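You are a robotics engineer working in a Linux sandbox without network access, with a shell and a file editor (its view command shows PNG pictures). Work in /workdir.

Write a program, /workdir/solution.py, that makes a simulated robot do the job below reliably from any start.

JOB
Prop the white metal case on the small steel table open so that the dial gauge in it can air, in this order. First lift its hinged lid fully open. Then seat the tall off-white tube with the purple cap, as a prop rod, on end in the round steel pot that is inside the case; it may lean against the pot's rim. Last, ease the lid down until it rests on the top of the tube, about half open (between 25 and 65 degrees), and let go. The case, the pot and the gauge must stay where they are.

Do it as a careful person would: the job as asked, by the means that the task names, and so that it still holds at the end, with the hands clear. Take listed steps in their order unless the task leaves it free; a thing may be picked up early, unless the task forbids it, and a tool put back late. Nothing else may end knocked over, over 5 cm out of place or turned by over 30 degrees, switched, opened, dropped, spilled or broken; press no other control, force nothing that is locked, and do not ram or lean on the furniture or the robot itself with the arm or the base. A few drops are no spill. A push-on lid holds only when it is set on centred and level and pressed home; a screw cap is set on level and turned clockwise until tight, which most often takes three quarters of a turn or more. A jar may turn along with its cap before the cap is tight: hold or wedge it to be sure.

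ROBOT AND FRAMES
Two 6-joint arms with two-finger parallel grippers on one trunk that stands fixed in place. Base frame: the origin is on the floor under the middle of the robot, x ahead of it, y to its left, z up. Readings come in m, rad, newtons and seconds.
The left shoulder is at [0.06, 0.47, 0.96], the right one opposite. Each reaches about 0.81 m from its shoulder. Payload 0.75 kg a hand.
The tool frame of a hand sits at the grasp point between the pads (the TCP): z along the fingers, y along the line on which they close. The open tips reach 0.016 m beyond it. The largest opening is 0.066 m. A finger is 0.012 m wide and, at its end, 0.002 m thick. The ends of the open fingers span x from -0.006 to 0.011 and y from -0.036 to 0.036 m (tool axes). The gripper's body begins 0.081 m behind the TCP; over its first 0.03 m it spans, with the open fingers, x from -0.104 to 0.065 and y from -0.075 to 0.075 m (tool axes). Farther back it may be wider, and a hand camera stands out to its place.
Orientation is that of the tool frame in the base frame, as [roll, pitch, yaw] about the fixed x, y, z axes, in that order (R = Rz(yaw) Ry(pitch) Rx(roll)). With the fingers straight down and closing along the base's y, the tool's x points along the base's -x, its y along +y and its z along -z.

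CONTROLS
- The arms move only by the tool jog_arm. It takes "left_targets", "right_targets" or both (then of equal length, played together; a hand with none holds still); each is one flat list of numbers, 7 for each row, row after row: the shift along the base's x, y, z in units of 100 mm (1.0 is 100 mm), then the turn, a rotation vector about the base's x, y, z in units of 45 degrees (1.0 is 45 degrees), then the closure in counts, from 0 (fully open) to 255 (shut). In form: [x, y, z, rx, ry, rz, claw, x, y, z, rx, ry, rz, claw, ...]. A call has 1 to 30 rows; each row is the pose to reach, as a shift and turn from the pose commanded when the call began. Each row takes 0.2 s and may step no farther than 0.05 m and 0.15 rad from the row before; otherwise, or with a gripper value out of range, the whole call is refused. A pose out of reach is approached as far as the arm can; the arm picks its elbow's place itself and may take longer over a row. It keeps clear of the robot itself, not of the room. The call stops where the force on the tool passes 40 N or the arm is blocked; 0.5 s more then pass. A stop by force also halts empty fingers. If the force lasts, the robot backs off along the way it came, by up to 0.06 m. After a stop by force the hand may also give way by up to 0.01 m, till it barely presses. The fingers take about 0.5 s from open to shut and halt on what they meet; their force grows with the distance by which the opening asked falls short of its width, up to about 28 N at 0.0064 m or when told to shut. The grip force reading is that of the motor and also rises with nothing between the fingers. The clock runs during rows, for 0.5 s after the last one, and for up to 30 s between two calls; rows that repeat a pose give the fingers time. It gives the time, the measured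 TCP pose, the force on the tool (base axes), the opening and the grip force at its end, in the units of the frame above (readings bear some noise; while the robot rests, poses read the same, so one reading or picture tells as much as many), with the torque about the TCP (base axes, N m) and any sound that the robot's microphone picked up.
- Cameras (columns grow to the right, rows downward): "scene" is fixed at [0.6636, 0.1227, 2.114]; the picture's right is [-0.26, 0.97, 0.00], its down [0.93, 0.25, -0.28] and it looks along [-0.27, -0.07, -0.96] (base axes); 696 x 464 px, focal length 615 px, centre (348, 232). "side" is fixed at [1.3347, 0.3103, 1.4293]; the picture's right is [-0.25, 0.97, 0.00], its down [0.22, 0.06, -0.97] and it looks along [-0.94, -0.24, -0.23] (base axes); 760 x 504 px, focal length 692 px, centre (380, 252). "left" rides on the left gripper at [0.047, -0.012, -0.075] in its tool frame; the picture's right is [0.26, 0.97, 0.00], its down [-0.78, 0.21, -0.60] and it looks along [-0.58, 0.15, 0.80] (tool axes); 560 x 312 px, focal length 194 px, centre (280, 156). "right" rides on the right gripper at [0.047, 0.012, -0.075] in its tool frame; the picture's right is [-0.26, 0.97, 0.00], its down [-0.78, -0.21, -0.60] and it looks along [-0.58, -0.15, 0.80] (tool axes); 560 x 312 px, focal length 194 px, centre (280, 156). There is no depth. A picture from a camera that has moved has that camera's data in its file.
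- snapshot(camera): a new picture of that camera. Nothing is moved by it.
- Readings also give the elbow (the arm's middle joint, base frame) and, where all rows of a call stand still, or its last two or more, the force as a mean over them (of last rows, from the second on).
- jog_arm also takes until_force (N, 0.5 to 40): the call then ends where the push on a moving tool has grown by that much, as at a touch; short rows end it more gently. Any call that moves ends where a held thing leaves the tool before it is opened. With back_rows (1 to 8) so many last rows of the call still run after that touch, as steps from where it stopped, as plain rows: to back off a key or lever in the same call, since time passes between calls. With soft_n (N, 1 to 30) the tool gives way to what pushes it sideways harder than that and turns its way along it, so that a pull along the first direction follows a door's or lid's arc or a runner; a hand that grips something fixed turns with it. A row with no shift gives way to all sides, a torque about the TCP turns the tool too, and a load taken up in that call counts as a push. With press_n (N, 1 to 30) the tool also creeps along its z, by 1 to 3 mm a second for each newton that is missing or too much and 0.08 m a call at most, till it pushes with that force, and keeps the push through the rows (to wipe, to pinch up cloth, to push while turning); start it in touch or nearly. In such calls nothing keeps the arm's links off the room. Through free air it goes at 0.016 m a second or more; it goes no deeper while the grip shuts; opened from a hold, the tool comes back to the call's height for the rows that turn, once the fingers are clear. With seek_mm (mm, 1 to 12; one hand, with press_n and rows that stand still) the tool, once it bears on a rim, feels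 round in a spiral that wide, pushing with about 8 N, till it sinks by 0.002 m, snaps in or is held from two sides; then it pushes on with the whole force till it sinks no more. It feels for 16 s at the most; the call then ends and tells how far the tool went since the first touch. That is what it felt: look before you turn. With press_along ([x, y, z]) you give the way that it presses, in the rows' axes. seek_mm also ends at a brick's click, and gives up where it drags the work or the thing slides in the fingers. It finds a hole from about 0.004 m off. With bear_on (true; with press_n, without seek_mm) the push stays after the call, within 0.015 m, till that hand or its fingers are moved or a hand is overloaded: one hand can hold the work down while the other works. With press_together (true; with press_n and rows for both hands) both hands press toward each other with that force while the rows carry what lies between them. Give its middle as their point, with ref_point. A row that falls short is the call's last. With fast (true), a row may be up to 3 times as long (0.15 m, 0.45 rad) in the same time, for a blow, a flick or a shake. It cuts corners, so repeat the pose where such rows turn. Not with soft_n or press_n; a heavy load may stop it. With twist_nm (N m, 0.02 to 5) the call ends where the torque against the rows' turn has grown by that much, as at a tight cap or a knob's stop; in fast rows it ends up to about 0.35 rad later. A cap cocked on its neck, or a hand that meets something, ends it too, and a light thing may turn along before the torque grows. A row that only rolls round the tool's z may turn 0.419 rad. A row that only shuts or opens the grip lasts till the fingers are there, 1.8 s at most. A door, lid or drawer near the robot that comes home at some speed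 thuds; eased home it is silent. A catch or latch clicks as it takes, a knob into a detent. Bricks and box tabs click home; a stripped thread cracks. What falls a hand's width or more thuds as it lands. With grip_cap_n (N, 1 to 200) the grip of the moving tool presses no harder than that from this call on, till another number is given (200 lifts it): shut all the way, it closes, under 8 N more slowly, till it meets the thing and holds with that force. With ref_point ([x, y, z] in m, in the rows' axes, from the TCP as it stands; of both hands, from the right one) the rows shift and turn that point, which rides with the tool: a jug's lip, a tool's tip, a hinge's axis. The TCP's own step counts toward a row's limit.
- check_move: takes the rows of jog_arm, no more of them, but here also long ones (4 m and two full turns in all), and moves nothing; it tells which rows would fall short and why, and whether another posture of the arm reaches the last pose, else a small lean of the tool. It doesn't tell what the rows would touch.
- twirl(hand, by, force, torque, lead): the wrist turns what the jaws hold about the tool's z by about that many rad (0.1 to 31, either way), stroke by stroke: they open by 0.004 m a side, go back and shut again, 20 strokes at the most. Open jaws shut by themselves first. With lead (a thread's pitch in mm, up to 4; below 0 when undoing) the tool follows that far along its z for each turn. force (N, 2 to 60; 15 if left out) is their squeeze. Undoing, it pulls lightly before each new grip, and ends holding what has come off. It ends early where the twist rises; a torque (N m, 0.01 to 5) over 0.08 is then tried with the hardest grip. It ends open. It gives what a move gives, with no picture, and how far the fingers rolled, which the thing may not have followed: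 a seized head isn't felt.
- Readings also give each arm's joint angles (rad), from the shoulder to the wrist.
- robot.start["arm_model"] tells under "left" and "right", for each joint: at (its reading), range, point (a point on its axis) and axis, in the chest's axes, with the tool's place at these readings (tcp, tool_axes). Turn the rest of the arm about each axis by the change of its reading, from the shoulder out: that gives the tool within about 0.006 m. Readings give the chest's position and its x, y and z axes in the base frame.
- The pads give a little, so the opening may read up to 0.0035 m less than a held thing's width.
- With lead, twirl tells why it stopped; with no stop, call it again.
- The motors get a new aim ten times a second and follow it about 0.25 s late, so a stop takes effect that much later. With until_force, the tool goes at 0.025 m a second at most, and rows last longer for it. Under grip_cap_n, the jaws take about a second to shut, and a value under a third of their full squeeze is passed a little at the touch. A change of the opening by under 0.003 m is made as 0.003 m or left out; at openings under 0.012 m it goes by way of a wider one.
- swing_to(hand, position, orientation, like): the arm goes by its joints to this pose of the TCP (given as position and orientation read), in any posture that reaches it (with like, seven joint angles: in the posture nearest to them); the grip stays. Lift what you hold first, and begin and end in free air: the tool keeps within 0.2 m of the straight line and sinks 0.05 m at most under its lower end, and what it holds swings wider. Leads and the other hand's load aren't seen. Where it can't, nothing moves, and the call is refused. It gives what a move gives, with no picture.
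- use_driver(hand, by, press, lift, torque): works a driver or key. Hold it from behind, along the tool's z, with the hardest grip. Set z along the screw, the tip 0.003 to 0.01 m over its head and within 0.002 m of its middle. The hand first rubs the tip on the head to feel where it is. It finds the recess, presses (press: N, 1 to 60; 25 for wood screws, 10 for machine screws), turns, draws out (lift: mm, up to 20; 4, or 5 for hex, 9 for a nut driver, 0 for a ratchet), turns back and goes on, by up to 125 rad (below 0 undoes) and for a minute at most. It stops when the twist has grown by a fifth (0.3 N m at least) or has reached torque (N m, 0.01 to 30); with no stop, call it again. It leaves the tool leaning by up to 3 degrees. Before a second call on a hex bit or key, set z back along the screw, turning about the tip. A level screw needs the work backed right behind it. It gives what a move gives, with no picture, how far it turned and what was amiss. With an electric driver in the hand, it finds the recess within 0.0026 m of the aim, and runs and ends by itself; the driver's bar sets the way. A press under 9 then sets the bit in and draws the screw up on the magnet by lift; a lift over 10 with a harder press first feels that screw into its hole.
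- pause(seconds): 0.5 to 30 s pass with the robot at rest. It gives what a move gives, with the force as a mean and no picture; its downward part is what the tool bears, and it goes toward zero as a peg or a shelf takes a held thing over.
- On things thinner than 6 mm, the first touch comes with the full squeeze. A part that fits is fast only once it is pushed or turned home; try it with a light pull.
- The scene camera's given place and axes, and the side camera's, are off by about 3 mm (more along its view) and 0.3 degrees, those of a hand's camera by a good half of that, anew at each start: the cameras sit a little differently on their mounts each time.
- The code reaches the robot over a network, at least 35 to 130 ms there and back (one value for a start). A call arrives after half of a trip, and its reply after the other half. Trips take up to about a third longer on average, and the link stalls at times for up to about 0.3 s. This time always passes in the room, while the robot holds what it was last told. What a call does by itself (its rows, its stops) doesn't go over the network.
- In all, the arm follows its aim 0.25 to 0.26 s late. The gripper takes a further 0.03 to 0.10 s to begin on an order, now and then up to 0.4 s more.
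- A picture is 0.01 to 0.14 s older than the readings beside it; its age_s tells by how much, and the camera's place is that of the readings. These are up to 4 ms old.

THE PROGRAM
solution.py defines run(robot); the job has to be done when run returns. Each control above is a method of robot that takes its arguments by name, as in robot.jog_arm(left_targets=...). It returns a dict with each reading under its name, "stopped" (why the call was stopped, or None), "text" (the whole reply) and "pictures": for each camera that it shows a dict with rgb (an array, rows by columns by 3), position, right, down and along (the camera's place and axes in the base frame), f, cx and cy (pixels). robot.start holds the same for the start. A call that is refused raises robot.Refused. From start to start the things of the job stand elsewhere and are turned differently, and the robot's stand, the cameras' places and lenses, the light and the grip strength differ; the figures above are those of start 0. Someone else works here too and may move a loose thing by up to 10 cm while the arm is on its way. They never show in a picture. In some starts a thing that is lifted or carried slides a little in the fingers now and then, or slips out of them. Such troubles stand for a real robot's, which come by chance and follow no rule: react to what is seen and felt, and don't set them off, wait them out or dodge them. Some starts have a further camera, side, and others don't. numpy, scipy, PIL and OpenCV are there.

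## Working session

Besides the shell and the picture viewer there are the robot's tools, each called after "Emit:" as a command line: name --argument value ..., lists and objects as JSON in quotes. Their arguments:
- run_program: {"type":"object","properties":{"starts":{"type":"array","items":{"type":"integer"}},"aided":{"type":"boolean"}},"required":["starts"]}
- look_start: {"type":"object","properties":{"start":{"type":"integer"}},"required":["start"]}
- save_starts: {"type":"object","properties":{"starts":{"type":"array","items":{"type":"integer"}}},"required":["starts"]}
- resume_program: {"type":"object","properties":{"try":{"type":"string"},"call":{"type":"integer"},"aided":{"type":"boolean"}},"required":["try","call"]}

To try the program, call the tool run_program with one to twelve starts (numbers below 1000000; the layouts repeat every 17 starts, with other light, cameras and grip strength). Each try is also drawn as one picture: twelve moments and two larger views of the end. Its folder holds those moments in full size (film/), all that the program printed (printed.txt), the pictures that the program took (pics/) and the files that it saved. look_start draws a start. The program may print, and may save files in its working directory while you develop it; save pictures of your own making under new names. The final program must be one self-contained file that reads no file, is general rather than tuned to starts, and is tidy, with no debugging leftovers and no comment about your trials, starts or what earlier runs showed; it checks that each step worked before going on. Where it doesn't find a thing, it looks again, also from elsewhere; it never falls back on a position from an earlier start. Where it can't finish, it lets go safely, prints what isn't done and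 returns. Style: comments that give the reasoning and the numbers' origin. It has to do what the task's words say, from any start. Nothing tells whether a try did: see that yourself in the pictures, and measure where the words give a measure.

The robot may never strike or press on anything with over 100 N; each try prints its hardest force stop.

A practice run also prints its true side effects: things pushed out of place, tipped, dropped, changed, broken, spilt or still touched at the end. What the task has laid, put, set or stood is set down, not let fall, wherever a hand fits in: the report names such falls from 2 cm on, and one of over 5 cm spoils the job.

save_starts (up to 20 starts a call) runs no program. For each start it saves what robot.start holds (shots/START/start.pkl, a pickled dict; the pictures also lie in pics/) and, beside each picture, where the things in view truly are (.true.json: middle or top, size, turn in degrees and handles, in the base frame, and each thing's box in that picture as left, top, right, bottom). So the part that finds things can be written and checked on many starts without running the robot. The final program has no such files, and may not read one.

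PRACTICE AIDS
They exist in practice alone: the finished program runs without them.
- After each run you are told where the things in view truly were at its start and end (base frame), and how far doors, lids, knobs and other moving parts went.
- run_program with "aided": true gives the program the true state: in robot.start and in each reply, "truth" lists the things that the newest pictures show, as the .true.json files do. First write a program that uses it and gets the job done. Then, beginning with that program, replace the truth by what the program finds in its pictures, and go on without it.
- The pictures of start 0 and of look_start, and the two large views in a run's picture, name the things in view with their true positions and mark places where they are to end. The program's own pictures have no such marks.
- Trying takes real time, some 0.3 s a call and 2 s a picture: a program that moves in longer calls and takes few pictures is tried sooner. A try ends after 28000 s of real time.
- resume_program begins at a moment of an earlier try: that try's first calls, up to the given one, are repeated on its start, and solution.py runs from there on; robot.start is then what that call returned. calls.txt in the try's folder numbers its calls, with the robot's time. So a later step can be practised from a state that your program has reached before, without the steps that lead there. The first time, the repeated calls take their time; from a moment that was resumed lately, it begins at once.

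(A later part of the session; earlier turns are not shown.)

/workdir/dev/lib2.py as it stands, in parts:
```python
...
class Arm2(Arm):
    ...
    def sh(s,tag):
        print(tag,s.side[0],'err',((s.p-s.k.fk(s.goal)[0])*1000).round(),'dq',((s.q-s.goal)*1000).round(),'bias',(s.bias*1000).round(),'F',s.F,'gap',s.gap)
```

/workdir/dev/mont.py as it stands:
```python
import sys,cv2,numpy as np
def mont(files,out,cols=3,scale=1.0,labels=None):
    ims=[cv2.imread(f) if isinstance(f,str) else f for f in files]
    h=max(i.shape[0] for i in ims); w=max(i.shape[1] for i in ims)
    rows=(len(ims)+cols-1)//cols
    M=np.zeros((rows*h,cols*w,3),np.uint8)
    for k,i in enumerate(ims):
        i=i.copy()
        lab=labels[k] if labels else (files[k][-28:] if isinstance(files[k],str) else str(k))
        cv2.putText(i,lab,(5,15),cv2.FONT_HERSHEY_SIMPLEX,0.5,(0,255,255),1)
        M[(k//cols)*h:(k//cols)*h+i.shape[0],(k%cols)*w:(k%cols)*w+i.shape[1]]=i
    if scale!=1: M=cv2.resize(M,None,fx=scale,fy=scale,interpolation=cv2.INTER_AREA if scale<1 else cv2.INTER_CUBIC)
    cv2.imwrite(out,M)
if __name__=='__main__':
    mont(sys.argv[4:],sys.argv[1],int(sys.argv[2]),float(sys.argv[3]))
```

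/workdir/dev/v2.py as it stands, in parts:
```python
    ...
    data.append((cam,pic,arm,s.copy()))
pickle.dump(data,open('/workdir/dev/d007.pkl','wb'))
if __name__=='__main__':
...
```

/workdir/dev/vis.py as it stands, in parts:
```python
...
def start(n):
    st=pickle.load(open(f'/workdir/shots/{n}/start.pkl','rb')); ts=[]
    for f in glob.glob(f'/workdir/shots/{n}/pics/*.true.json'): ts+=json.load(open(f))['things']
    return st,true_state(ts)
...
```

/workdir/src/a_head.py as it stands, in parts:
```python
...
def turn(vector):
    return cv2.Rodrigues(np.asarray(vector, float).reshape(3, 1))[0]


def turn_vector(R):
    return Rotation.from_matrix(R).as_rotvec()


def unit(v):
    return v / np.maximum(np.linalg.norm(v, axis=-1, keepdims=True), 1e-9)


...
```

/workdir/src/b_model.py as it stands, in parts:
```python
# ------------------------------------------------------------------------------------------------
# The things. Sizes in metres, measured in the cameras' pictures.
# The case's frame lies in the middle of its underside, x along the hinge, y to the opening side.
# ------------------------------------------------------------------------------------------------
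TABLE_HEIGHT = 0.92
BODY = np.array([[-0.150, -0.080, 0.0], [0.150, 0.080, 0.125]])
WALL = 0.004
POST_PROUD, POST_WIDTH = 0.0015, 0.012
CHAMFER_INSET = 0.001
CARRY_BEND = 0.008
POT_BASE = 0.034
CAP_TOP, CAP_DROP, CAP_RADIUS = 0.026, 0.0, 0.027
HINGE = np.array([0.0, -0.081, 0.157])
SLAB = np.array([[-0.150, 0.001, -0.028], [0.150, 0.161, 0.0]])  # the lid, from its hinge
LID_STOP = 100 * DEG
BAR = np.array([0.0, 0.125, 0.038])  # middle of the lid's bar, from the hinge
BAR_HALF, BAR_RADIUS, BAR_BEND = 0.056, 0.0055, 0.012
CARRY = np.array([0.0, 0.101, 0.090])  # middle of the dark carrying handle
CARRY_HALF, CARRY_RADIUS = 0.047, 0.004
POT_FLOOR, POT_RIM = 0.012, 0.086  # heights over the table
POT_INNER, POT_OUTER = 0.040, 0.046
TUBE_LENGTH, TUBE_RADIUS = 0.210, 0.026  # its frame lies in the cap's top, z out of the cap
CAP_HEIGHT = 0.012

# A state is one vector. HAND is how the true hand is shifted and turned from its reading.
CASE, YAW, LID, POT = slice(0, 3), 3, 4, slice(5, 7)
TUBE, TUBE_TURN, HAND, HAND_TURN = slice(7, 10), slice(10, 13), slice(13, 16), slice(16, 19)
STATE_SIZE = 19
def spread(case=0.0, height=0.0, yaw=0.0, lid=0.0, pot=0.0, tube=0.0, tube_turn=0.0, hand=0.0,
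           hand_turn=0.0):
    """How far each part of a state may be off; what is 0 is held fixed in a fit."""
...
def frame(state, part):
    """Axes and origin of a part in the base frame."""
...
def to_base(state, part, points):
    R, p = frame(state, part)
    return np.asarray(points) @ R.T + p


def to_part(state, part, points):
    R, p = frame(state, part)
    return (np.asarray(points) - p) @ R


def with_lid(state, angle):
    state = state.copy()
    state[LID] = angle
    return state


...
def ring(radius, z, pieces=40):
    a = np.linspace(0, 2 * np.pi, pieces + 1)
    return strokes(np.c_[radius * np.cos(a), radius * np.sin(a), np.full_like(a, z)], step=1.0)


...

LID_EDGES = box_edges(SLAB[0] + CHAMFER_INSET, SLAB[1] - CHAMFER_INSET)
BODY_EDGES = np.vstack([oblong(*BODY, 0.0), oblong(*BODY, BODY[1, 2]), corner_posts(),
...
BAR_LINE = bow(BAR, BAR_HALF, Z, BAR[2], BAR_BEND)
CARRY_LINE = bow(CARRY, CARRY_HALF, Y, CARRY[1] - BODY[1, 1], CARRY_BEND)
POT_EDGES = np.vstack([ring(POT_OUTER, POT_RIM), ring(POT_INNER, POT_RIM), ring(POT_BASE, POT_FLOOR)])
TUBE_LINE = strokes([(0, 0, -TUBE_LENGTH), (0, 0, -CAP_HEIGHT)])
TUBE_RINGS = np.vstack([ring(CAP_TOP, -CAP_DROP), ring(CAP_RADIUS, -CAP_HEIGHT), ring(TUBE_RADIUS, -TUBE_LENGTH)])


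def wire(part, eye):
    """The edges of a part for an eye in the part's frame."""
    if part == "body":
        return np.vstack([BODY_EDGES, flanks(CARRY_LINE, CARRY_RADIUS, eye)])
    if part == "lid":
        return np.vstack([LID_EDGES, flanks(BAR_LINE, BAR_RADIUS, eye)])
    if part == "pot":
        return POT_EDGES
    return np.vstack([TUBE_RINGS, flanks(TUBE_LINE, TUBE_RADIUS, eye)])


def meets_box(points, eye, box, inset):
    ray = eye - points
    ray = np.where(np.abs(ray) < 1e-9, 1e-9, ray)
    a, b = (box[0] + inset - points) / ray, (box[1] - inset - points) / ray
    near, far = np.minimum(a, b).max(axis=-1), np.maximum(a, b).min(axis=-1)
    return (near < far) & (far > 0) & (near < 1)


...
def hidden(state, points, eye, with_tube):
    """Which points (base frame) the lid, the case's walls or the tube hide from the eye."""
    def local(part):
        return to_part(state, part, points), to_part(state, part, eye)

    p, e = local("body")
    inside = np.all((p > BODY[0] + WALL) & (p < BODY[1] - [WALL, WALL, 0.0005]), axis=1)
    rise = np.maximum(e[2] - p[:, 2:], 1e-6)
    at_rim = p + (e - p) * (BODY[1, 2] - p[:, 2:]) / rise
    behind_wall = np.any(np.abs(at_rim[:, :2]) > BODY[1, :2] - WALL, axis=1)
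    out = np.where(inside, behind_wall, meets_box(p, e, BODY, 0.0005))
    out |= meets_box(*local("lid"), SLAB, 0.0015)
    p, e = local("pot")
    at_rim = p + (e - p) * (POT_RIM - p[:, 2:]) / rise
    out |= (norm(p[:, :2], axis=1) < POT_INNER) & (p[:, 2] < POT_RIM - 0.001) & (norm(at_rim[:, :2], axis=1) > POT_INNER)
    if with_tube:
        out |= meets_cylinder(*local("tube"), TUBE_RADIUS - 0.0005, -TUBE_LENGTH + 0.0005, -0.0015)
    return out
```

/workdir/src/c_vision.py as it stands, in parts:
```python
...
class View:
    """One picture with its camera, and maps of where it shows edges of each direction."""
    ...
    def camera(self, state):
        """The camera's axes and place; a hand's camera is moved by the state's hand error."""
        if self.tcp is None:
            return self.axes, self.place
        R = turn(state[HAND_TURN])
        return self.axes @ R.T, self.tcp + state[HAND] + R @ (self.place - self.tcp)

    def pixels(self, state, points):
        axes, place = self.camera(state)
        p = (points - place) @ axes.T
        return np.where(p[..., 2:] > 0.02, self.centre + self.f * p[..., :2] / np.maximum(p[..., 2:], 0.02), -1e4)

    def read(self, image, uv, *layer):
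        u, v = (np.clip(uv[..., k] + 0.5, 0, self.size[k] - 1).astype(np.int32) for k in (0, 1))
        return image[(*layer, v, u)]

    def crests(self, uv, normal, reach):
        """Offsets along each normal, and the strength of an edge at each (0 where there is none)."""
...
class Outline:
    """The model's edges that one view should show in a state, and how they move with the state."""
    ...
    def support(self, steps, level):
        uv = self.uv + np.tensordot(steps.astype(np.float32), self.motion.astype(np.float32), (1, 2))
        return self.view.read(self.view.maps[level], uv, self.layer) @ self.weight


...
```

```bash
cd /workdir; cat > dev/cal.py <<'E'
import vis
from vis import *
src=open('/workdir/src/b_model.py').read(); der=src[src.index('LID_EDGES ='):src.index('def wire(')]
G=vis.__dict__
P=dict(BAR_HALF=0,BAR_RADIUS=0,BAR_BEND=0,CARRY_HALF=0,CARRY_RADIUS=0,CARRY_BEND=0,POT_INNER=0,POT_OUTER=0,POT_BASE=0,POT_RIM=0,POT_FLOOR=0,WALL=0,POST_PROUD=0,POST_WIDTH=0,CHAMFER_INSET=0,CAP_TOP=0,CAP_DROP=0,CAP_RADIUS=0,CAP_HEIGHT=0,TUBE_RADIUS=0)
names=list(P)+['CARRY[1]','CARRY[2]','BAR[1]','BAR[2]','BODY[1,2]','SLAB[0,2]','BODYX','BODYY']
def add(n,d):
    if n=='BODYX': G['BODY'][:,0]+=[-d,d]
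    elif n=='BODYY': G['BODY'][:,1]+=[-d,d]
    else: exec(f'{n}+={d!r}',G)
    exec(der,G)
def get(n): return eval({'BODYX':'BODY[1,0]','BODYY':'BODY[1,1]'}.get(n,n),G)
items=[]
for n in range(17):
    st,s=start(n)
    for cam in ('scene','side'):
        items.append([View(st['pictures'][cam]),s,['body','lid','tube'],spread(hand=0.003,hand_turn=0.3)]); items[-1][0].tcp=items[-1][0].place.copy()
for i,(cam,pic,arm,s) in enumerate(pickle.load(open('/workdir/dev/d007.pkl','rb'))):
    if 28<=i<=38 or i in(3,40): continue
    v=View(pic,arm)
    if not arm: v.tcp=v.place.copy()
    items.append([v,s,['body','lid','tube']+(['pot'] if s[POT].any() else []),spread(hand=0.008 if arm else 0.003,hand_turn=3 if arm else 0.3,tube=0.001,tube_turn=(1,1,0) if i>14 else 0,pot=0.001,case=0.0005)])
for it in range(5):
    H=np.eye(len(names))/0.002**2; g=np.zeros(len(names)); sc=[]; rows=[]
    for item in items:
        v,s,parts,sg=item
        f=Fit([v],s,parts,sg); sc.append(f.score)
        o=Outline(v,f.state,parts,sg,True); eye=v.camera(f.state)[1]
        allp=lambda: v.pixels(f.state,np.vstack([to_base(f.state,p,G['wire'](p,to_part(f.state,p,eye))[:,:3]) for p in parts]))
        base=allp(); idx=[int(np.argmin(np.abs(base-u).sum(1))) for u in o.uv]
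        J=[]
        for n in names:
            for e in (1e-7,-1e-7):
                add(n,e); q=allp(); add(n,-e)
                if q.shape==base.shape: break
            J.append(((q-base)[idx]/e*o.normal).sum(1) if q.shape==base.shape else np.zeros(len(idx)))
        J=np.array(J).T
        off,stg=v.crests(o.uv,o.normal,5); pull=stg*np.exp(-0.5*(off/(2.0 if it<2 else 1.2))**2); sh=pull/(pull.sum(1,keepdims=True)+0.3)
        w=o.seen/6*sh.sum(1); r=o.seen/6*(sh*off).sum(1); step=(f.state-s)[sg>0]/sg[sg>0]
        A=o.slide.T*w@o.slide+np.eye(len(step)); B=o.slide.T*w@J; b=o.slide.T@r-step
        H+=J.T*w@J-B.T@np.linalg.solve(A,B); g+=J.T@r-B.T@np.linalg.solve(A,b)
    d=np.linalg.solve(H,g)*1.4
    for n,x in zip(names,d): add(n,float(x))
    print(it,np.mean(sc).round(3),' '.join('%s %.1f'%(n,get(n)*1000) for n in names))
E
cd dev; time python cal.py
```

```text
0 0.628 BAR_HALF 55.2 BAR_RADIUS 4.9 BAR_BEND 11.8 CARRY_HALF 48.6 CARRY_RADIUS 4.0 CARRY_BEND 7.5 POT_INNER 40.8 POT_OUTER 46.3 POT_BASE 35.6 POT_RIM 87.0 POT_FLOOR 10.6 WALL 3.0 POST_PROUD 1.6 POST_WIDTH 10.7 CHAMFER_INSET 1.5 CAP_TOP 26.3 CAP_DROP -1.3 CAP_RADIUS 27.2 CAP_HEIGHT 9.9 TUBE_RADIUS 26.5 CARRY[1] 99.9 CARRY[2] 90.2 BAR[1] 125.5 BAR[2] 38.0 BODY[1,2] 125.4 SLAB[0,2] -30.0 BODYX 148.8 BODYY 78.8
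1 0.67 BAR_HALF 55.1 BAR_RADIUS 4.5 BAR_BEND 11.9 CARRY_HALF 49.8 CARRY_RADIUS 4.2 CARRY_BEND 7.4 POT_INNER 41.5 POT_OUTER 46.4 POT_BASE 36.2 POT_RIM 87.3 POT_FLOOR 9.0 WALL 2.3 POST_PROUD 1.7 POST_WIDTH 10.4 CHAMFER_INSET 1.6 CAP_TOP 26.2 CAP_DROP -1.2 CAP_RADIUS 27.2 CAP_HEIGHT 9.5 TUBE_RADIUS 26.7 CARRY[1] 99.5 CARRY[2] 90.1 BAR[1] 125.6 BAR[2] 37.9 BODY[1,2] 125.6 SLAB[0,2] -31.1 BODYX 148.4 BODYY 78.3
2 0.688 BAR_HALF 55.1 BAR_RADIUS 4.7 BAR_BEND 12.0 CARRY_HALF 49.9 CARRY_RADIUS 4.6 CARRY_BEND 7.5 POT_INNER 41.8 POT_OUTER 46.8 POT_BASE 35.9 POT_RIM 86.5 POT_FLOOR 9.0 WALL 2.1 POST_PROUD 1.8 POST_WIDTH 11.0 CHAMFER_INSET 1.6 CAP_TOP 26.1 CAP_DROP -0.9 CAP_RADIUS 27.5 CAP_HEIGHT 9.6 TUBE_RADIUS 27.0 CARRY[1] 99.4 CARRY[2] 89.3 BAR[1] 125.5 BAR[2] 37.9 BODY[1,2] 125.4 SLAB[0,2] -31.1 BODYX 148.5 BODYY 78.3
3 0.7 BAR_HALF 55.1 BAR_RADIUS 4.7 BAR_BEND 12.2 CARRY_HALF 49.9 CARRY_RADIUS 4.7 CARRY_BEND 7.7 POT_INNER 42.0 POT_OUTER 47.0 POT_BASE 35.9 POT_RIM 86.3 POT_FLOOR 9.1 WALL 1.9 POST_PROUD 1.9 POST_WIDTH 11.2 CHAMFER_INSET 1.6 CAP_TOP 25.9 CAP_DROP -0.9 CAP_RADIUS 27.7 CAP_HEIGHT 9.3 TUBE_RADIUS 27.0 CARRY[1] 99.5 CARRY[2] 89.4 BAR[1] 125.6 BAR[2] 38.1 BODY[1,2] 125.4 SLAB[0,2] -31.1 BODYX 148.4 BODYY 78.3
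4 0.703 BAR_HALF 55.1 BAR_RADIUS 4.7 BAR_BEND 12.3 CARRY_HALF 49.9 CARRY_RADIUS 4.7 CARRY_BEND 7.8 POT_INNER 42.2 POT_OUTER 47.1 POT_BASE 36.0 POT_RIM 86.1 POT_FLOOR 8.4 WALL 1.7 POST_PROUD 1.9 POST_WIDTH 11.3 CHAMFER_INSET 1.6 CAP_TOP 25.9 CAP_DROP -0.9 CAP_RADIUS 27.8 CAP_HEIGHT 9.2 TUBE_RADIUS 27.0 CARRY[1] 99.3 CARRY[2] 89.2 BAR[1] 125.6 BAR[2] 38.1 BODY[1,2] 125.3 SLAB[0,2] -31.1 BODYX 148.3 BODYY 78.3
real	3m51.846s
user	4m54.830s
sys	0m4.247s
```

```bash
cd /workdir; python - <<'E'
s=open('src/b_model.py').read()
a=s.index("TABLE_HEIGHT = 0.92"); b=s.index("# A state is one vector")
s=s[:a]+'''TABLE_HEIGHT = 0.92
BODY = np.array([[-0.1483, -0.0783, 0.0], [0.1483, 0.0783, 0.125]])
WALL = 0.002
POST_PROUD, POST_WIDTH = 0.002, 0.011  # the grey posts on the case's corners
HINGE = np.array([0.0, -0.081, 0.157])
SLAB = np.array([[-0.150, 0.001, -0.031], [0.150, 0.161, 0.0]])  # the lid, from its hinge
CHAMFER_INSET = 0.0016  # the lid's outline lies this far inside the slab
LID_STOP = 100 * DEG
BAR = np.array([0.0, 0.1255, 0.038])  # middle of the lid's bar, from the hinge
BAR_HALF, BAR_RADIUS, BAR_BEND = 0.055, 0.0047, 0.012
CARRY = np.array([0.0, 0.0993, 0.0892])  # middle of the dark carrying handle
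CARRY_HALF, CARRY_RADIUS, CARRY_BEND = 0.050, 0.0047, 0.008
POT_FLOOR, POT_RIM = 0.012, 0.086  # heights over the table
POT_BASE, POT_INNER, POT_OUTER = 0.036, 0.042, 0.047  # radii of its floor and its rim
TUBE_LENGTH, TUBE_RADIUS = 0.210, 0.027  # its frame lies in the cap's top, z out of the cap
CAP_HEIGHT, CAP_TOP, CAP_RADIUS = 0.009, 0.026, 0.0278

'''+s[b:]
s=s.replace("ring(CAP_TOP, -CAP_DROP)","ring(CAP_TOP, 0.001)").replace("ring(POT_BASE, POT_FLOOR)","ring(POT_BASE, POT_FLOOR - 0.003)")
s=s.replace('meets_box(*local("lid"), SLAB, 0.0015)','meets_box(*local("lid"), SLAB, CHAMFER_INSET + 0.0005)')
open('src/b_model.py','w').write(s)
E
cat > src/d_find.py <<'E'
def peaks(merit, places, apart, count):
    """Indices of the best places, no two of them near each other."""
    found = []
    for k in np.argsort(-merit)[:2000]:
        if len(found) < count and np.all(norm(places[found] - places[k], axis=1) > apart):
            found.append(k)
    return found


def grid(*axes):
    return np.stack(np.meshgrid(*axes, indexing="ij"), axis=-1).reshape(-1, len(axes))


# All of the table's height that the arms can work on.
AREA_X, AREA_Y = (0.22, 0.80), (-0.45, 0.52)


def find_case(views, state, lids, slack):
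    """Searches the whole area for the case; `slack` is the spread of what else may be off."""
    cell = grid(*[np.arange(-0.05, 0.05, 0.01)] * 2)
    guesses, merit = [], []
    for x, y, yaw, lid in grid(np.arange(AREA_X[0] + 0.08, AREA_X[1], 0.1), np.arange(*AREA_Y, 0.1),
                               np.arange(-32, 33, 8) * DEG, lids):
        middle = with_lid(state, lid)
        middle[CASE], middle[YAW] = (x, y, TABLE_HEIGHT), yaw
        outlines = [Outline(view, middle, ("body", "lid"), spread(case=0.01), False) for view in views]
        merit.append(sum(o.support(cell / 0.01, 0) / (o.weight.sum() + 300) for o in outlines))
        guesses.append(middle + np.pad(cell, ((0, 0), (0, STATE_SIZE - 2))))
    guesses = np.vstack(guesses)
    sigma = np.maximum(spread(case=0.01, height=0.003, yaw=3), slack)
    return max((Fit(views, guesses[k], ("body", "lid"), sigma, with_tube=False)
                for k in peaks(np.concatenate(merit), guesses[:, :2], 0.025, 6)), key=lambda fit: fit.score)


CAP_SPOTS = np.vstack([ring(0.016, 0.001, 12), ring(CAP_RADIUS, -CAP_HEIGHT / 2, 24)])[:, :3]
NECK_SPOTS = ring(TUBE_RADIUS, -0.03, 24)[:, :3]


def cap_colour(views, state):
    """How purple the cap is, less how purple the bare neck is: the label is purple, too."""
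    def purple(spots):
        points, shares = to_base(state, "tube", spots), [np.zeros(1)]
        for view in views:
            uv = view.pixels(state, points)
            seen = ~hidden(state, points, view.camera(state)[1], True) & (view.read(view.free, uv) > 0)
            shares.append(view.read(view.purple, uv[seen]))
        return np.concatenate(shares).mean()

    return purple(CAP_SPOTS) - purple(NECK_SPOTS)


def find_tube(views, state, slack):
    """Searches the whole area for the standing tube, by its cap's colour and then by its outline."""
    tops = grid(np.arange(*AREA_X, 0.006), np.arange(*AREA_Y, 0.006), [state[CASE][2] + TUBE_LENGTH])
    merit = sum(view.read(view.maps[1], view.pixels(state, tops[:, None] + CAP_SPOTS), BINS).mean(axis=1)
                for view in views)
    fits = []
    for k in peaks(merit, tops, 0.02, 8):
        guess = state.copy()
        guess[TUBE], guess[TUBE_TURN] = tops[k], 0.0
        fit = Fit(views, guess, ("tube",), np.maximum(spread(tube=(0.01, 0.01, 0.003)), slack))
        fit.score *= np.clip(2 * cap_colour(views, fit.state), 0, 1)
        fits.append(fit)
    return max(fits, key=lambda fit: fit.score)


def find_pot(views, state):
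    """Searches the floor of the open case for the pot."""
    fits = []
    for x in np.linspace(-0.09, 0.09, 5):
        guess = state.copy()
        guess[POT] = x, 0.0
        fits.append(Fit(views, guess, ("pot",), spread(pot=0.02)))
    fits = [fit for fit in fits if np.all(np.abs(fit.state[POT]) < BODY[1, :2] - POT_INNER + 0.003)] or fits
    return max(fits, key=lambda fit: fit.score)


E
cat > src/e_arm.py <<'E'
# ------------------------------------------------------------------------------------------------
# The arms
# ------------------------------------------------------------------------------------------------
class Failed(Exception):
    """A step did not work."""


FULL_GAP = 0.066
SHOULDER, ELBOW, WRIST = 1, 3, 5  # of the seven joint readings; the third is always 0
# How far a joint's command must lead it to move it backward and forward (rad), as measured in
# free air: friction leaves a dead band between the two. Each arm refines these as it goes.
LEADS = np.array([[-2, -35, 0, -13, 0, -5, -3], [2, -3, 0, -1, 4, 3, 3]]) / 1000
# Beyond this span from shoulder to wrist the joints' friction alone reads as a 40 N push.
LONGEST_SPAN = 0.565


def hand_balls(gap):
    """The hand as balls in the tool frame: rows of (x, y, z, radius)."""
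    balls = [(0, 0, -0.14, 0.04), (0, 0, -0.2, 0.04), (0.05, 0, -0.085, 0.018), (-0.075, 0, -0.115, 0.028)]
    for k in (1, -1):
        balls += [(x, k * (gap / 2 + 0.001), 0.014, 0.002) for x in (-0.004, 0.009)]
        balls += [(x, k * (gap / 2 + 0.008), -0.02, 0.009) for x in (-0.008, 0.01)]
        balls += [(x, k * (gap / 2 + 0.019), -0.057, 0.019) for x in (-0.015, 0.012)]
        balls += [(x, k * y, -0.092, 0.011) for x in (-0.025, 0.015) for y in (0.03, 0.065)]
        balls += [(-0.094, k * 0.015, -0.1, 0.01)]
    return np.array(balls)


class Arm:
    """Moves one arm along paths of joint angles. Poses given to it are true poses of the hand."""

    def __init__(self, robot, side):
        self.robot, self.side = robot, side
        model = robot.start["arm_model"][side]
        chest = np.array(robot.start["chest position"])
        shoulder, elbow, wrist = np.array(model["point"])[[SHOULDER, ELBOW, WRIST]] + chest
        self.shoulder, self.limits = shoulder, np.array(model["range"])
        self.upper, self.fore = norm(elbow - shoulder), norm(wrist - elbow)
        self.hand = norm(np.array(model["tcp"]) + chest - wrist)
        rise, fore_rise = (np.arctan2(v[2], v[0]) for v in (elbow - shoulder, wrist - elbow))
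        self.upper_zero, self.elbow_zero = model["at"][SHOULDER] + rise, model["at"][ELBOW] - rise + fore_rise
        self.sense = np.sign(model["axis"][0][2])
        self.take_readings(robot.start)
        self.sent = self.p, self.R
        self.aim, self.turned_at = self.q.copy(), self.q.copy()
        self.forward_way, self.leads = np.zeros(7, bool), LEADS.copy()
        self.closure = 0
        self.error = np.zeros(6)  # shift and turn from the hand as read to the true hand

    def take_readings(self, reply):
        self.p = np.array(reply[self.side + "_position"])
        self.R = Rotation.from_euler("xyz", reply[self.side + "_orientation"]).as_matrix()
        self.q = np.array(reply[self.side + "_joint angles"])
        self.gap = reply[self.side + "_finger_gap"]

    def true_pose(self, p=None, R=None):
        p, R = (self.p, self.R) if p is None else (p, R)
        return p + self.error[:3], turn(self.error[3:]) @ R

    def forward(self, q):
        """TCP, tool axes, elbow and wrist at these joint angles."""
        heading, rise = turn(Z * self.sense * q[0]), self.upper_zero - q[SHOULDER]
        elbow = self.shoulder + heading @ turn(-Y * rise) @ X * self.upper
        R = heading @ turn(Y * (q[ELBOW] - self.elbow_zero - rise))
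        wrist = elbow + R[:, 0] * self.fore
        R = R @ turn(X * self.sense * q[4]) @ turn(Y * q[WRIST]) @ turn(X * self.sense * q[6]) @ turn(Y * np.pi / 2)
        return wrist + self.hand * R[:, 2], R, elbow, wrist

    def inverse(self, p, R):
        """Joint angles for a true pose, with the elbow up and the wrist bent as at rest; or None."""
        p, R = p - self.error[:3], turn(-self.error[3:]) @ R
        v = p - self.hand * R[:, 2] - self.shoulder
        span, a, b = norm(v), self.upper, self.fore
        if not abs(a - b) < span < a + b:
            return None
        heading, slope = np.arctan2(v[1], v[0]), np.arctan2(v[2], norm(v[:2]))
        rise = slope + np.arccos((a * a + span * span - b * b) / (2 * a * span))
        fore_rise = slope - np.arccos((b * b + span * span - a * a) / (2 * b * span))
        M = turn(Y * fore_rise) @ turn(-Z * heading) @ R @ turn(-Y * np.pi / 2)
        q = np.array([self.sense * heading, self.upper_zero - rise, 0.0, rise - fore_rise + self.elbow_zero,
                      self.sense * np.arctan2(M[1, 0], -M[2, 0]), np.arccos(np.clip(M[0, 0], -1, 1)),
                      self.sense * np.arctan2(M[0, 1], M[0, 2])])
        return q if np.all((q >= self.limits[:, 0]) & (q <= self.limits[:, 1])) else None

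    def balls(self, q, gap):
        """The hand and forearm at these joint angles as balls in the base frame."""
        p, R, elbow, wrist = self.forward(q)
        p, R = self.true_pose(p, R)
        hand = hand_balls(gap)
        hand[:, :3] = hand[:, :3] @ R.T + p
        return np.vstack([hand, np.c_[np.linspace(wrist, elbow, 6)[1:], np.full(5, 0.035)]])

    def awkwardness(self, q):
        """0 for an easy posture; 1 at the longest span, a nearly straight wrist or a joint's end."""
        span = norm(self.forward(q)[3] - self.shoulder)
        to_end = np.delete(np.minimum(q - self.limits[:, 0], self.limits[:, 1] - q), 2).min()
        excess = [(span - LONGEST_SPAN) / 0.02 + 1, (0.55 - q[WRIST]) / 0.2, (0.25 - to_end) / 0.15]
        return np.sum(np.maximum(excess, 0) ** 3)

    def _send(self, poses, **options):
        for first in range(0, len(poses), 30):
            rows, (p0, R0) = [], self.sent
            for p, R in poses[first:first + 30]:
                rows += [*(p - p0) / 0.1, *turn_vector(R @ R0.T) / (45 * DEG), self.closure]
                self.sent = p, R
            reply = self.robot.jog_arm(**{self.side + "_targets": [float(v) for v in rows]}, **options)
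            self.take_readings(reply)
            if reply["stopped"] or "out of reach" in reply["text"]:
                self.sent, self.aim = (self.p, self.R), self.q.copy()
                raise Failed(f"the {self.side} arm was stopped: {reply['stopped'] or 'out of reach'}")

    def follow(self, path, free=True):
        """Goes through these joint angles. A move in free air also refines the joints' leads."""
        poses, since = [], self.turned_at.copy()
        for q in path:
            moved = np.abs(q - self.turned_at) > 0.002
            way = np.where(moved, q > self.turned_at, self.forward_way)
            since = np.where(way != self.forward_way, self.turned_at, since)
            self.forward_way, self.turned_at = way, np.where(moved, q, self.turned_at)
            p, R = self.forward(q + np.where(way, self.leads[1], self.leads[0]))[:2]
            p0, R0 = poses[-1] if poses else self.sent
            w = turn_vector(R @ R0.T)
            n = int(max(norm(p - p0) / 0.045, norm(w) / 0.14)) + 1  # within a row's limits
            poses += [(p0 + (p - p0) * k / n, turn(w * k / n) @ R0) for k in range(1, n + 1)]
        self.aim = path[-1]
        self._send(poses)
        if free:
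            miss = np.clip(self.aim - self.q, -0.02, 0.02) * (np.abs(self.aim - since) > 0.01)
            self.leads += miss * np.where([~self.forward_way, self.forward_way], 0.8, 0.4)

    def through(self, poses, free=True):
        path = [self.inverse(p, R) for p, R in poses]
        if any(q is None for q in path) or np.abs(np.diff([self.aim] + path, axis=0)).max() > 1.0:
            raise Failed(f"the {self.side} arm can't reach that way")
        self.follow(path, free)

    def aimed_pose(self):
        return self.true_pose(*self.forward(self.aim)[:2])

    def straight(self, p, R, step=0.015, free=True):
        p0, R0 = self.aimed_pose()
        w = turn_vector(R @ R0.T)
        n = int(max(norm(p - p0), 0.25 * norm(w)) / step) + 1
        self.through([(p0 + (p - p0) * k / n, turn(w * k / n) @ R0) for k in range(1, n + 1)], free)

    def set_gap(self, gap, rows=3, **options):
        """Opens or shuts the fingers; a gap of 0 grips."""
        self.closure = round(255 * (1 - gap / FULL_GAP))
        self._send([self.sent] * rows, **options)


E
cat > src/f_plan.py <<'E'
# ------------------------------------------------------------------------------------------------
# Choosing poses
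# ------------------------------------------------------------------------------------------------
SIDE_ROOM = 0.68  # the hands stay about as far to the side as the robot's own stand goes
BAR_GAP = 0.036  # wide enough for the aim's error, and the lower finger still clears the lid
BAR_DEPTH = 0.003  # the bar lies this far behind the TCP, well inside the pads
BAR_STANDOFF, TUBE_STANDOFF = 0.08, 0.085
CARRY_BOX = np.array([[-0.056, 0.07, 0.083], [0.056, 0.105, 0.095]])
BAR_BOX = np.array([[-0.06, 0.12, 0.0], [0.06, 0.131, 0.044]])


def box_distance(points, box):
    outside = np.maximum(box[0] - points, points - box[1])
    return norm(np.maximum(outside, 0), axis=1) + np.minimum(outside.max(axis=1), 0)


def clearance(state, balls, spare=(), others=None):
    """The least room between the balls and the things; `spare` names what is to be gripped."""
    p = balls[:, :3]
    in_case, in_lid = to_part(state, "body", p), to_part(state, "lid", p)
    room = [box_distance(in_case, BODY), box_distance(in_case, CARRY_BOX), box_distance(in_lid, SLAB),
            in_case[:, 2] - 0.045,  # small things lie about on the table
            SIDE_ROOM - np.abs(p[:, 1])]
    if "bar" not in spare:
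        room.append(box_distance(in_lid, BAR_BOX))
    if "tube" not in spare:
        in_tube = to_part(state, "tube", p)
        flat = np.c_[norm(in_tube[:, :2], axis=1), in_tube[:, 2]]
        room.append(box_distance(flat, np.array([[-1, -TUBE_LENGTH], [CAP_RADIUS, 0]])) - 0.008)
    if others is not None:
        room.append(np.min(norm(p[:, None] - others[:, :3], axis=2) - others[:, 3], axis=1))
    return np.min(np.min(room, axis=0) - balls[:, 3])


def trouble(arm, state, pose, gap, spare=(), others=None, room=0.02):
    """What speaks against a pose: about 1 where posture or room get tight, infinite out of reach."""
    q = arm.inverse(*pose)
    if q is None:
        return np.inf
    lack = max(0.0, 1 - clearance(state, arm.balls(q, gap), spare, others) / room)
    return arm.awkwardness(q) + (1.7 * lack) ** 3


def best_of(choices, troubles):
    """The choice whose worst trouble plus its dislike (the first value yielded) is least."""
    best, least = None, np.inf
    for choice in choices:
        values = troubles(*choice)
        dislike = total = next(values)
        for value in values:
            total = max(total, dislike + value)
            if total >= least:
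                break
        if total < least:
            best, least = choice, total
    return best, least


def backed(pose, distance, up=0.0):
    p, R = pose
    return p - distance * R[:, 2] + up * Z, R


def bar_pose(state, along, roll, lean):
    """The hand on the bar: rolled about it from square to the lid, and leaning along it."""
    y, z = turn(X * roll) @ Y, turn(X * roll) @ turn(-Y * lean) @ -Z
    R = frame(state, "lid")[0] @ np.c_[np.cross(y, z), y, z]
    return to_base(state, "lid", BAR + along * X) + BAR_DEPTH * R[:, 2], R


def choose_bar_grip(arm, state, alongs, first, last, others=None):
    """The grip with which the hand can turn with the lid between two angles, and its trouble."""
    def troubles(along, roll, lean):
        yield 0.4 * (roll / (50 * DEG)) ** 2 + 0.4 * ((lean - 20 * DEG) / (20 * DEG)) ** 2
        at = with_lid(state, first)
        pose = bar_pose(at, along, roll, lean)
        yield trouble(arm, at, pose, BAR_GAP, ("bar",), others, room=0.012)
        yield trouble(arm, at, backed(pose, BAR_STANDOFF), BAR_GAP, ("bar",), others)
        for angle in np.linspace(last, first, 4, endpoint=False):
            at = with_lid(state, angle)
            yield trouble(arm, at, bar_pose(at, along, roll, lean), 0.01, ("bar",), room=0.012)

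    return best_of(grid(alongs, np.arange(-70, 71, 5) * DEG, np.arange(0, 46, 5) * DEG), troubles)


def level_axes(heading, pitch):
    """Tool axes for fingers that close level and point `pitch` below level, the camera on top."""
    return turn(Z * heading) @ turn(Y * pitch) @ np.c_[Z, -Y, X]


def choose_watch_pose(arm, state):
    """A pose from which the hand's camera sees the case's inside and the lid at any angle."""
    def pose(bearing, distance, height):
        R = level_axes(state[YAW] + bearing, np.arctan2(height - 0.24, distance + 0.055))
        return state[CASE] + height * Z - distance * (turn(Z * (state[YAW] + bearing)) @ X), R

    def troubles(bearing, distance, height):
        yield ((bearing + 75 * DEG) / (30 * DEG)) ** 2 + ((distance - 0.23) / 0.06) ** 2 + ((height - 0.35) / 0.05) ** 2
        yield trouble(arm, with_lid(state, 30 * DEG), pose(bearing, distance, height), FULL_GAP, room=0.05)

    choice, _ = best_of(grid(np.arange(-105, -29, 15) * DEG, [0.17, 0.2, 0.23, 0.26], [0.32, 0.35, 0.38]), troubles)
    if choice is None:
        raise Failed("there is no pose from which to watch the case")
    return pose(*choice)


def tube_pose(state, heading, pitch, below):
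    """The hand on the standing tube, `below` its top, with the tube's axis just behind the TCP."""
    R = level_axes(heading, pitch)
    return to_base(state, "tube", -below * Z) + 0.004 * R[:, 2], R


def carry_pose(foot, held, heading, tilt):
    """The hand that has the tube's foot there; `held` is the foot and the tube's axis in tool axes.
    A tilt swings the foot forward, which brings the wrist back toward the shoulder."""
    foot_in_tool, axis = held
    forward = unit(Z - axis * axis[2])
    R = turn(Z * heading) @ turn(-Y * tilt) @ np.array([forward, np.cross(axis, forward), axis])
    return foot - R @ foot_in_tool, R


# Heights of the foot over the table on its way into the pot, and how far it may be tilted there:
# over the case's wall, just over the pot's rim, half-way down, and standing.
WAY_IN = ((BODY[1, 2] + 0.035, 30 * DEG), (POT_RIM + 0.02, 20 * DEG), (0.05, 10 * DEG), (POT_FLOOR, 4 * DEG))


def choose_way_in(arm, state, held):
    """One heading and a tilt for each height of WAY_IN, and the trouble with them."""
    def tilt_at(heading, height, most):
        def troubles(tilt):
            yield 0.3 * (tilt / most) ** 2
            pose = carry_pose(to_base(state, "pot", height * Z), held, heading, tilt)
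            yield trouble(arm, state, pose, FULL_GAP, ("tube",))
        return best_of(np.linspace(0, most, 5)[:, None], troubles)

    def troubles(heading):
        yield 0.3 * ((heading - state[YAW] + 85 * DEG) / (25 * DEG)) ** 2
        for height, most in WAY_IN[::-1]:
            yield tilt_at(heading, height, most)[1]

    choice, cost = best_of(state[YAW] + np.arange(-120, -29, 7.5)[:, None] * DEG, troubles)
    if choice is None:
        return None, None, cost
    return choice[0], [tilt_at(choice[0], *stage)[0][0] for stage in WAY_IN], cost


def choose_tube_grip(arm, state):
    """Heading, pitch and height of a grip that suits both the tube's place and the pot."""
    at_pot = {}

    def troubles(heading, pitch, below):
        yield 0.3 * ((heading + 75 * DEG) / (40 * DEG)) ** 2 + 0.3 * ((pitch - 20 * DEG) / (15 * DEG)) ** 2 \
            + 0.3 * ((below - 0.05) / 0.02) ** 2
        p, R = tube_pose(state, heading, pitch, below)
        yield trouble(arm, state, (p, R), FULL_GAP, ("tube",))
        yield trouble(arm, state, backed((p, R), TUBE_STANDOFF), FULL_GAP, ("tube",))
        yield trouble(arm, state, (p + WAY_IN[0][0] * Z, R), FULL_GAP, ("tube",))
        if (pitch, below) not in at_pot:
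            held = (to_base(state, "tube", -TUBE_LENGTH * Z) - p) @ R, Z @ R
            at_pot[pitch, below] = choose_way_in(arm, state, held)[2]
        yield at_pot[pitch, below]

    return best_of(grid(np.arange(-130, 31, 10) * DEG, np.arange(5, 31, 5) * DEG, [0.05, 0.065]), troubles)


def travel(arm, state, pose, others=None):
    """Takes the empty hand to a pose by its joints, round a way point where things are in the way."""
    goal = arm.inverse(*pose)
    if goal is None:
        raise Failed(f"the {arm.side} arm can't reach its next pose")

    def curve(bend, steps):
        t = np.linspace(0, 1, steps + 1)[1:, None]
        return arm.aim + (goal - arm.aim) * t + 4 * t * (1 - t) * bend

    def troubles(*bend):
        yield norm(bend)
        for q in curve(np.array(bend), 14)[:-1]:
            lack = max(0.0, 1 - clearance(state, arm.balls(q, arm.gap), others=others) / 0.04)
            yield arm.awkwardness(q) + (1.7 * lack) ** 3

    bends = np.random.default_rng(0).normal(size=(300, 7)) * [0.2, 0.2, 0, 0.25, 0.3, 0.3, 0.3]
    bend, _ = best_of(bends * np.linspace(0, 1, len(bends))[:, None] ** 0.5, troubles)
    steps = int(np.max(np.abs(goal - arm.aim) + 2 * np.abs(bend)) / 0.08) + 2
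    arm.follow(list(curve(bend, steps)))


E
cat > dev/p1.py <<'E'
from vis import *
for n in range(17):
    st,s=start(n); robot=types.SimpleNamespace(start=st); L,R=Arm(robot,'left'),Arm(robot,'right'); s[POT]=-0.07,0.019
    t=time.time()
    g,c=choose_bar_grip(R,s,[-0.025],0,LID_STOP)
    out='%2d R '%n
    sp=lambda A,pose:norm(A.forward(A.inverse(*pose))[3]-A.shoulder)
    if g is not None: out+='roll %3.0f lean %2.0f c %5.2f d %.3f qend %s'%(g[1]/DEG,g[2]/DEG,c,sp(R,bar_pose(s,*g)),R.inverse(*bar_pose(with_lid(s,LID_STOP),*g))[4:].round(1))
    if c>1.2:
        for h in (25,35,45):
            g,c=choose_bar_grip(L,s,[0.022],0,h*DEG); g2,c2=choose_bar_grip(R,s,[-0.028],h*DEG,LID_STOP)
            out+='\n      hand over %d L %s %.2f R %s %.2f'%(h,None if g is None else (g[1:]/DEG).round(),c,None if g2 is None else (g2[1:]/DEG).round(),c2)
    o=with_lid(s,LID_STOP); g,c=choose_tube_grip(L,o); p,Rr=tube_pose(o,*g); held=(to_base(o,"tube",-TUBE_LENGTH*Z)-p)@Rr,Z@Rr
    h,ti,c2=choose_way_in(L,o,held); w=choose_watch_pose(L,s)
    print(out,'| tube',(g[:2]/DEG).round(),g[2],'%.2f'%c,'in %.0f'%(h/DEG),(np.array(ti)/DEG).round(),'%.2f'%c2,'watch',(w[0]-s[CASE]).round(2),'t %.0f'%(time.time()-t))
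print(R.limits.T)
E
cd dev; python p1.py
```

```text
 0 R roll  50 lean 40 c  6.90 d 0.577 qend [-3.   1.3 -0.8]
      hand over 25 L [-70.  40.] 20.98 R [45. 25.] 0.77
      hand over 35 L None inf R [40. 25.] 0.35
      hand over 45 L None inf R [25. 25.] 0.17 | tube [-50.  10.] 0.05 0.27 in -82 [7. 0. 0. 0.] 0.02 watch [-0.06  0.22  0.35] t 1
 1 R roll  55 lean 20 c  3.29 d 0.571 qend [ 3.   1.6 -0.7]
      hand over 25 L [-65.  40.] 11.11 R [40. 20.] 0.38
      hand over 35 L None inf R [30. 20.] 0.21
      hand over 45 L None inf R [20. 20.] 0.07 | tube [-70.  20.] 0.05 0.03 in -82 [7. 0. 0. 0.] 0.02 watch [-0.06  0.22  0.35] t 1
 2 R roll  55 lean 10 c  1.14 d 0.561 qend [ 2.9  1.8 -0.8] | tube [-80.  20.] 0.05 0.01 in -82 [0. 0. 0. 0.] 0.00 watch [-0.06  0.22  0.35] t 1
 3 R roll  45 lean 15 c  0.45 d 0.549 qend [ 2.9  1.7 -0.9] | tube [-80.  20.] 0.05 0.01 in -82 [0. 0. 0. 0.] 0.00 watch [-0.06  0.22  0.35] t 1
 4 R roll  30 lean 20 c  0.19 d 0.547 qend [ 2.5  1.5 -0.7] | tube [-80.  15.] 0.05 0.06 in -82 [7. 0. 0. 0.] 0.02 watch [-0.06  0.22  0.35] t 1
 5 R roll  50 lean 30 c  2.20 d 0.568 qend [ 3.   1.4 -0.7]
      hand over 25 L None inf R [40. 25.] 0.39
      hand over 35 L None inf R [30. 25.] 0.24
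      hand over 45 L None inf R [20. 25.] 0.11 | tube [-70.  15.] 0.05 0.16 in -75 [15.  5.  0.  0.] 0.12 watch [-0.07  0.25  0.35] t 1
 6 R roll  60 lean 30 c  4.93 d 0.559 qend [-3.   1.6 -0.8]
      hand over 25 L [-70.  45.] 160.56 R [45. 20.] 0.49
      hand over 35 L [-70.  45.] 160.56 R [35. 20.] 0.29
      hand over 45 L None inf R [25. 20.] 0.11 | tube [-80.  20.] 0.05 0.03 in -82 [7. 0. 0. 0.] 0.02 watch [-0.06  0.22  0.35] t 1
 7 R roll  25 lean 25 c  0.13 d 0.532 qend [ 2.4  1.4 -0.6] | tube [-80.  20.] 0.05 0.08 in -82 [15. 10.  2.  0.] 0.08 watch [-0.06  0.22  0.35] t 1
 8 R roll  45 lean 20 c  0.42 d 0.551 qend [ 2.9  1.6 -0.8] | tube [-80.  20.] 0.05 0.02 in -82 [0. 0. 0. 0.] 0.01 watch [-0.06  0.22  0.35] t 1
 9 R roll  45 lean 25 c  0.54 d 0.555 qend [ 2.9  1.5 -0.7] | tube [-80.  15.] 0.05 0.06 in -82 [7. 0. 0. 0.] 0.02 watch [-0.06  0.22  0.35] t 1
10 R roll  60 lean 30 c  6.44 d 0.578 qend [-3.   1.5 -0.8]
      hand over 25 L [-55.  45.] 5.44 R [50. 15.] 2.11
      hand over 35 L [-70.  40.] 16.96 R [40. 20.] 0.56
      hand over 45 L None inf R [30. 20.] 0.22 | tube [-80.  20.] 0.05 0.01 in -82 [0. 0. 0. 0.] 0.00 watch [-0.06  0.22  0.35] t 1
11 R roll  50 lean 15 c  0.59 d 0.555 qend [ 2.9  1.7 -0.8] | tube [-70.  20.] 0.05 0.01 in -82 [0. 0. 0. 0.] 0.00 watch [-0.06  0.22  0.35] t 1
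12 R roll  60 lean 40 c 33.45 d 0.605 qend [-2.8  1.4 -1. ]
      hand over 25 L [-55.  35.] 0.83 R [50. 45.] 5.56
      hand over 35 L [-60.  40.] 3.43 R [50. 15.] 2.62
      hand over 45 L [-70.  40.] 12.82 R [45. 15.] 0.63 | tube [-80.  20.] 0.05 0.01 in -82 [0. 0. 0. 0.] 0.00 watch [-0.06  0.22  0.35] t 1
13 R roll  30 lean 20 c  0.17 d 0.544 qend [ 2.5  1.5 -0.6] | tube [-70.  15.] 0.05 0.06 in -82 [7. 5. 0. 0.] 0.02 watch [-0.06  0.22  0.35] t 1
14 R roll  50 lean 30 c  2.36 d 0.567 qend [ 3.   1.5 -0.7]
      hand over 25 L None inf R [40. 25.] 0.37
      hand over 35 L None inf R [30. 25.] 0.21
      hand over 45 L None inf R [20. 25.] 0.09 | tube [-80.  15.] 0.05 0.12 in -82 [15. 10.  2.  0.] 0.09 watch [-0.06  0.22  0.35] t 1
15 R roll  25 lean 25 c  0.13 d 0.540 qend [ 2.3  1.5 -0.5] | tube [-60.   5.] 0.05 2.19 in -75 [22. 15.  7.  3.] 0.60 watch [-0.07  0.25  0.35] t 0
16 R roll  60 lean 45 c 23.82 d 0.592 qend [-2.8  1.3 -0.9]
      hand over 25 L [-70.  35.] 7.19 R [55. 20.] 4.57
      hand over 35 L [-70.  45.] 23.16 R [50. 20.] 1.67
      hand over 45 L None inf R [45. 20.] 0.54 | tube [-60.  20.] 0.05 0.06 in -82 [7. 0. 0. 0.] 0.02 watch [-0.06  0.22  0.35] t 1
[[-3.0543 -1.8151  0.      0.0349 -3.0543 -1.8326 -3.0543]
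 [ 3.0543  1.2217  0.      3.1067  3.0543  2.1991  3.0543]]
```

```bash
cd /workdir; python - <<'E'
s=open('src/f_plan.py').read()
a=s.index("def bar_pose("); b=s.index("def level_axes")
s=s[:a]+'''class BarGrip:
    """A hand's hold on the bar while the lid goes from `first` to `last`.

    The hand stands `along` the bar, leans along it, and is rolled about it from square to the lid.
    It turns with the lid but for `slip`, which the bar turns in the pads to spare the wrist. That
    is done by 70 degrees: later on the pads' friction on the bar would drag the light case."""

    def __init__(self, first, last, along, roll, lean, slip):
        self.first, self.last, self.along, self.roll, self.lean, self.slip = first, last, along, roll, lean, slip

    def pose(self, state):
        share = np.clip((state[LID] - self.first) / (min(self.last, 70 * DEG) - self.first), 0, 1)
        rolled = turn(X * (self.roll - share * self.slip))
        y, z = rolled @ Y, rolled @ turn(-Y * self.lean) @ -Z
        R = frame(state, "lid")[0] @ np.c_[np.cross(y, z), y, z]
        return to_base(state, "lid", BAR + self.along * X) + BAR_DEPTH * R[:, 2], R


def choose_bar_grip(arm, state, first, last, along, others=None):
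    """The best BarGrip between two angles of the lid (None if there is none), and its trouble."""
    def troubles(roll, lean, slip):
        yield 0.3 * (roll / (50 * DEG)) ** 2 + 0.3 * (lean / (20 * DEG) - 1) ** 2 + 0.3 * (slip / (30 * DEG)) ** 2
        grip, at = BarGrip(first, last, along, roll, lean, slip), with_lid(state, first)
        yield trouble(arm, at, grip.pose(at), BAR_GAP, ("bar",), others, room=0.012)
        yield trouble(arm, at, backed(grip.pose(at), BAR_STANDOFF), BAR_GAP, ("bar",), others)
        for angle in np.linspace(last, first, 5, endpoint=False):
            at = with_lid(state, angle)
            yield trouble(arm, at, grip.pose(at), 0.01, ("bar",), room=0.012)

    choices = grid(np.arange(-70, 71, 5), np.arange(0, 46, 5), np.arange(0, 51, 10)) * DEG
    choice, cost = best_of(choices, troubles)
    return None if choice is None else BarGrip(first, last, along, *choice), cost


'''+s[b:]
open('src/f_plan.py','w').write(s)
E
cat > dev/p1.py <<'E'
from vis import *
for n in range(17):
    st,s=start(n); robot=types.SimpleNamespace(start=st); L,R=Arm(robot,'left'),Arm(robot,'right'); s[POT]=-0.07,0.019
    t=time.time()
    def sh(A,g,c):
        if g is None: return 'None'
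        qs=[A.inverse(*g.pose(with_lid(s,a))) for a in np.linspace(g.first,g.last,6)]
        return 'roll %3.0f lean %2.0f slip %2.0f c %5.2f d %.3f clear %.3f q4 %.1f'%(g.roll/DEG,g.lean/DEG,g.slip/DEG,c,max(norm(A.forward(q)[3]-A.shoulder) for q in qs),clearance(with_lid(s,g.first),A.balls(qs[0],BAR_GAP),('bar',)),qs[-1][4])
    g,c=choose_bar_grip(R,s,0,LID_STOP,-0.028)
    print(n,sh(R,g,c))
    if c>2:
        for h in (25,35,45):
            print('      ',h,'L',sh(L,*choose_bar_grip(L,s,0,h*DEG,0.02)),'| R',sh(R,*choose_bar_grip(R,s,h*DEG,LID_STOP,-0.028)))
E
cd dev; python p1.py
```

```text
0 roll  60 lean 30 slip 20 c  2.47 d 0.565 clear 0.005 q4 2.9
       25 L roll -60 lean 45 slip 20 c  7.73 d 0.572 clear 0.004 q4 -0.1 | R roll  55 lean 20 slip 10 c  0.44 d 0.547 clear 0.010 q4 2.8
       35 L roll -70 lean 45 slip 20 c 26.24 d 0.590 clear -0.005 q4 -0.1 | R roll  40 lean 25 slip  0 c  0.28 d 0.546 clear 0.009 q4 2.8
       45 L roll -65 lean 45 slip 40 c 65.83 d 0.598 clear -0.001 q4 -0.1 | R roll  25 lean 25 slip  0 c  0.14 d 0.552 clear 0.011 q4 2.6
1 roll  60 lean 20 slip 20 c  0.85 d 0.558 clear 0.010 q4 2.8
2 roll  55 lean 15 slip 10 c  0.47 d 0.550 clear 0.010 q4 2.8
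3 roll  45 lean 15 slip 10 c  0.35 d 0.548 clear 0.009 q4 2.7
4 roll  30 lean 20 slip  0 c  0.13 d 0.545 clear 0.010 q4 2.5
5 roll  55 lean 30 slip 20 c  0.76 d 0.555 clear 0.009 q4 2.7
6 roll  60 lean 25 slip 20 c  1.56 d 0.563 clear 0.008 q4 2.9
7 roll  25 lean 25 slip  0 c  0.10 d 0.530 clear 0.011 q4 2.4
8 roll  45 lean 20 slip  0 c  0.33 d 0.549 clear 0.009 q4 2.9
9 roll  45 lean 25 slip  0 c  0.40 d 0.553 clear 0.009 q4 2.9
10 roll  60 lean 30 slip 20 c  5.27 d 0.576 clear 0.005 q4 3.0
       25 L roll -50 lean 40 slip 20 c  0.94 d 0.553 clear 0.009 q4 -0.0 | R roll  60 lean 15 slip 20 c  0.63 d 0.551 clear 0.010 q4 2.8
       35 L roll -55 lean 45 slip 20 c  5.58 d 0.573 clear 0.008 q4 -0.2 | R roll  45 lean 20 slip 10 c  0.36 d 0.548 clear 0.009 q4 2.8
       45 L roll -60 lean 45 slip 30 c 21.45 d 0.582 clear 0.004 q4 -0.2 | R roll  30 lean 20 slip  0 c  0.18 d 0.552 clear 0.010 q4 2.7
11 roll  50 lean 20 slip 10 c  0.40 d 0.545 clear 0.009 q4 2.8
12 roll  65 lean 30 slip 40 c 27.89 d 0.598 clear -0.003 q4 2.9
       25 L roll -60 lean 25 slip 10 c  0.51 d 0.544 clear 0.010 q4 0.4 | R roll  60 lean 20 slip 20 c  3.19 d 0.569 clear 0.010 q4 2.9
       35 L roll -40 lean 40 slip 30 c  0.96 d 0.551 clear 0.009 q4 -0.1 | R roll  60 lean 15 slip 20 c  0.89 d 0.558 clear 0.010 q4 2.8
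       45 L roll -45 lean 45 slip 30 c  4.43 d 0.569 clear 0.010 q4 -0.3 | R roll  50 lean 15 slip 10 c  0.42 d 0.550 clear 0.009 q4 2.8
13 roll  30 lean 20 slip  0 c  0.13 d 0.542 clear 0.010 q4 2.5
14 roll  55 lean 30 slip 20 c  0.70 d 0.554 clear 0.009 q4 2.8
15 roll  25 lean 25 slip  0 c  0.10 d 0.538 clear 0.011 q4 2.3
16 roll  60 lean 35 slip 30 c 18.67 d 0.595 clear 0.003 q4 3.0
       25 L roll -50 lean 45 slip 20 c  2.03 d 0.563 clear 0.010 q4 -0.1 | R roll  60 lean 25 slip 20 c  2.11 d 0.562 clear 0.008 q4 2.9
       35 L roll -60 lean 45 slip 20 c 10.79 d 0.580 clear 0.004 q4 -0.1 | R roll  60 lean 20 slip 20 c  0.65 d 0.553 clear 0.010 q4 2.8
       45 L roll -65 lean 45 slip 30 c 32.47 d 0.588 clear -0.001 q4 -0.1 | R roll  45 lean 20 slip 10 c  0.39 d 0.552 clear 0.009 q4 2.7
```

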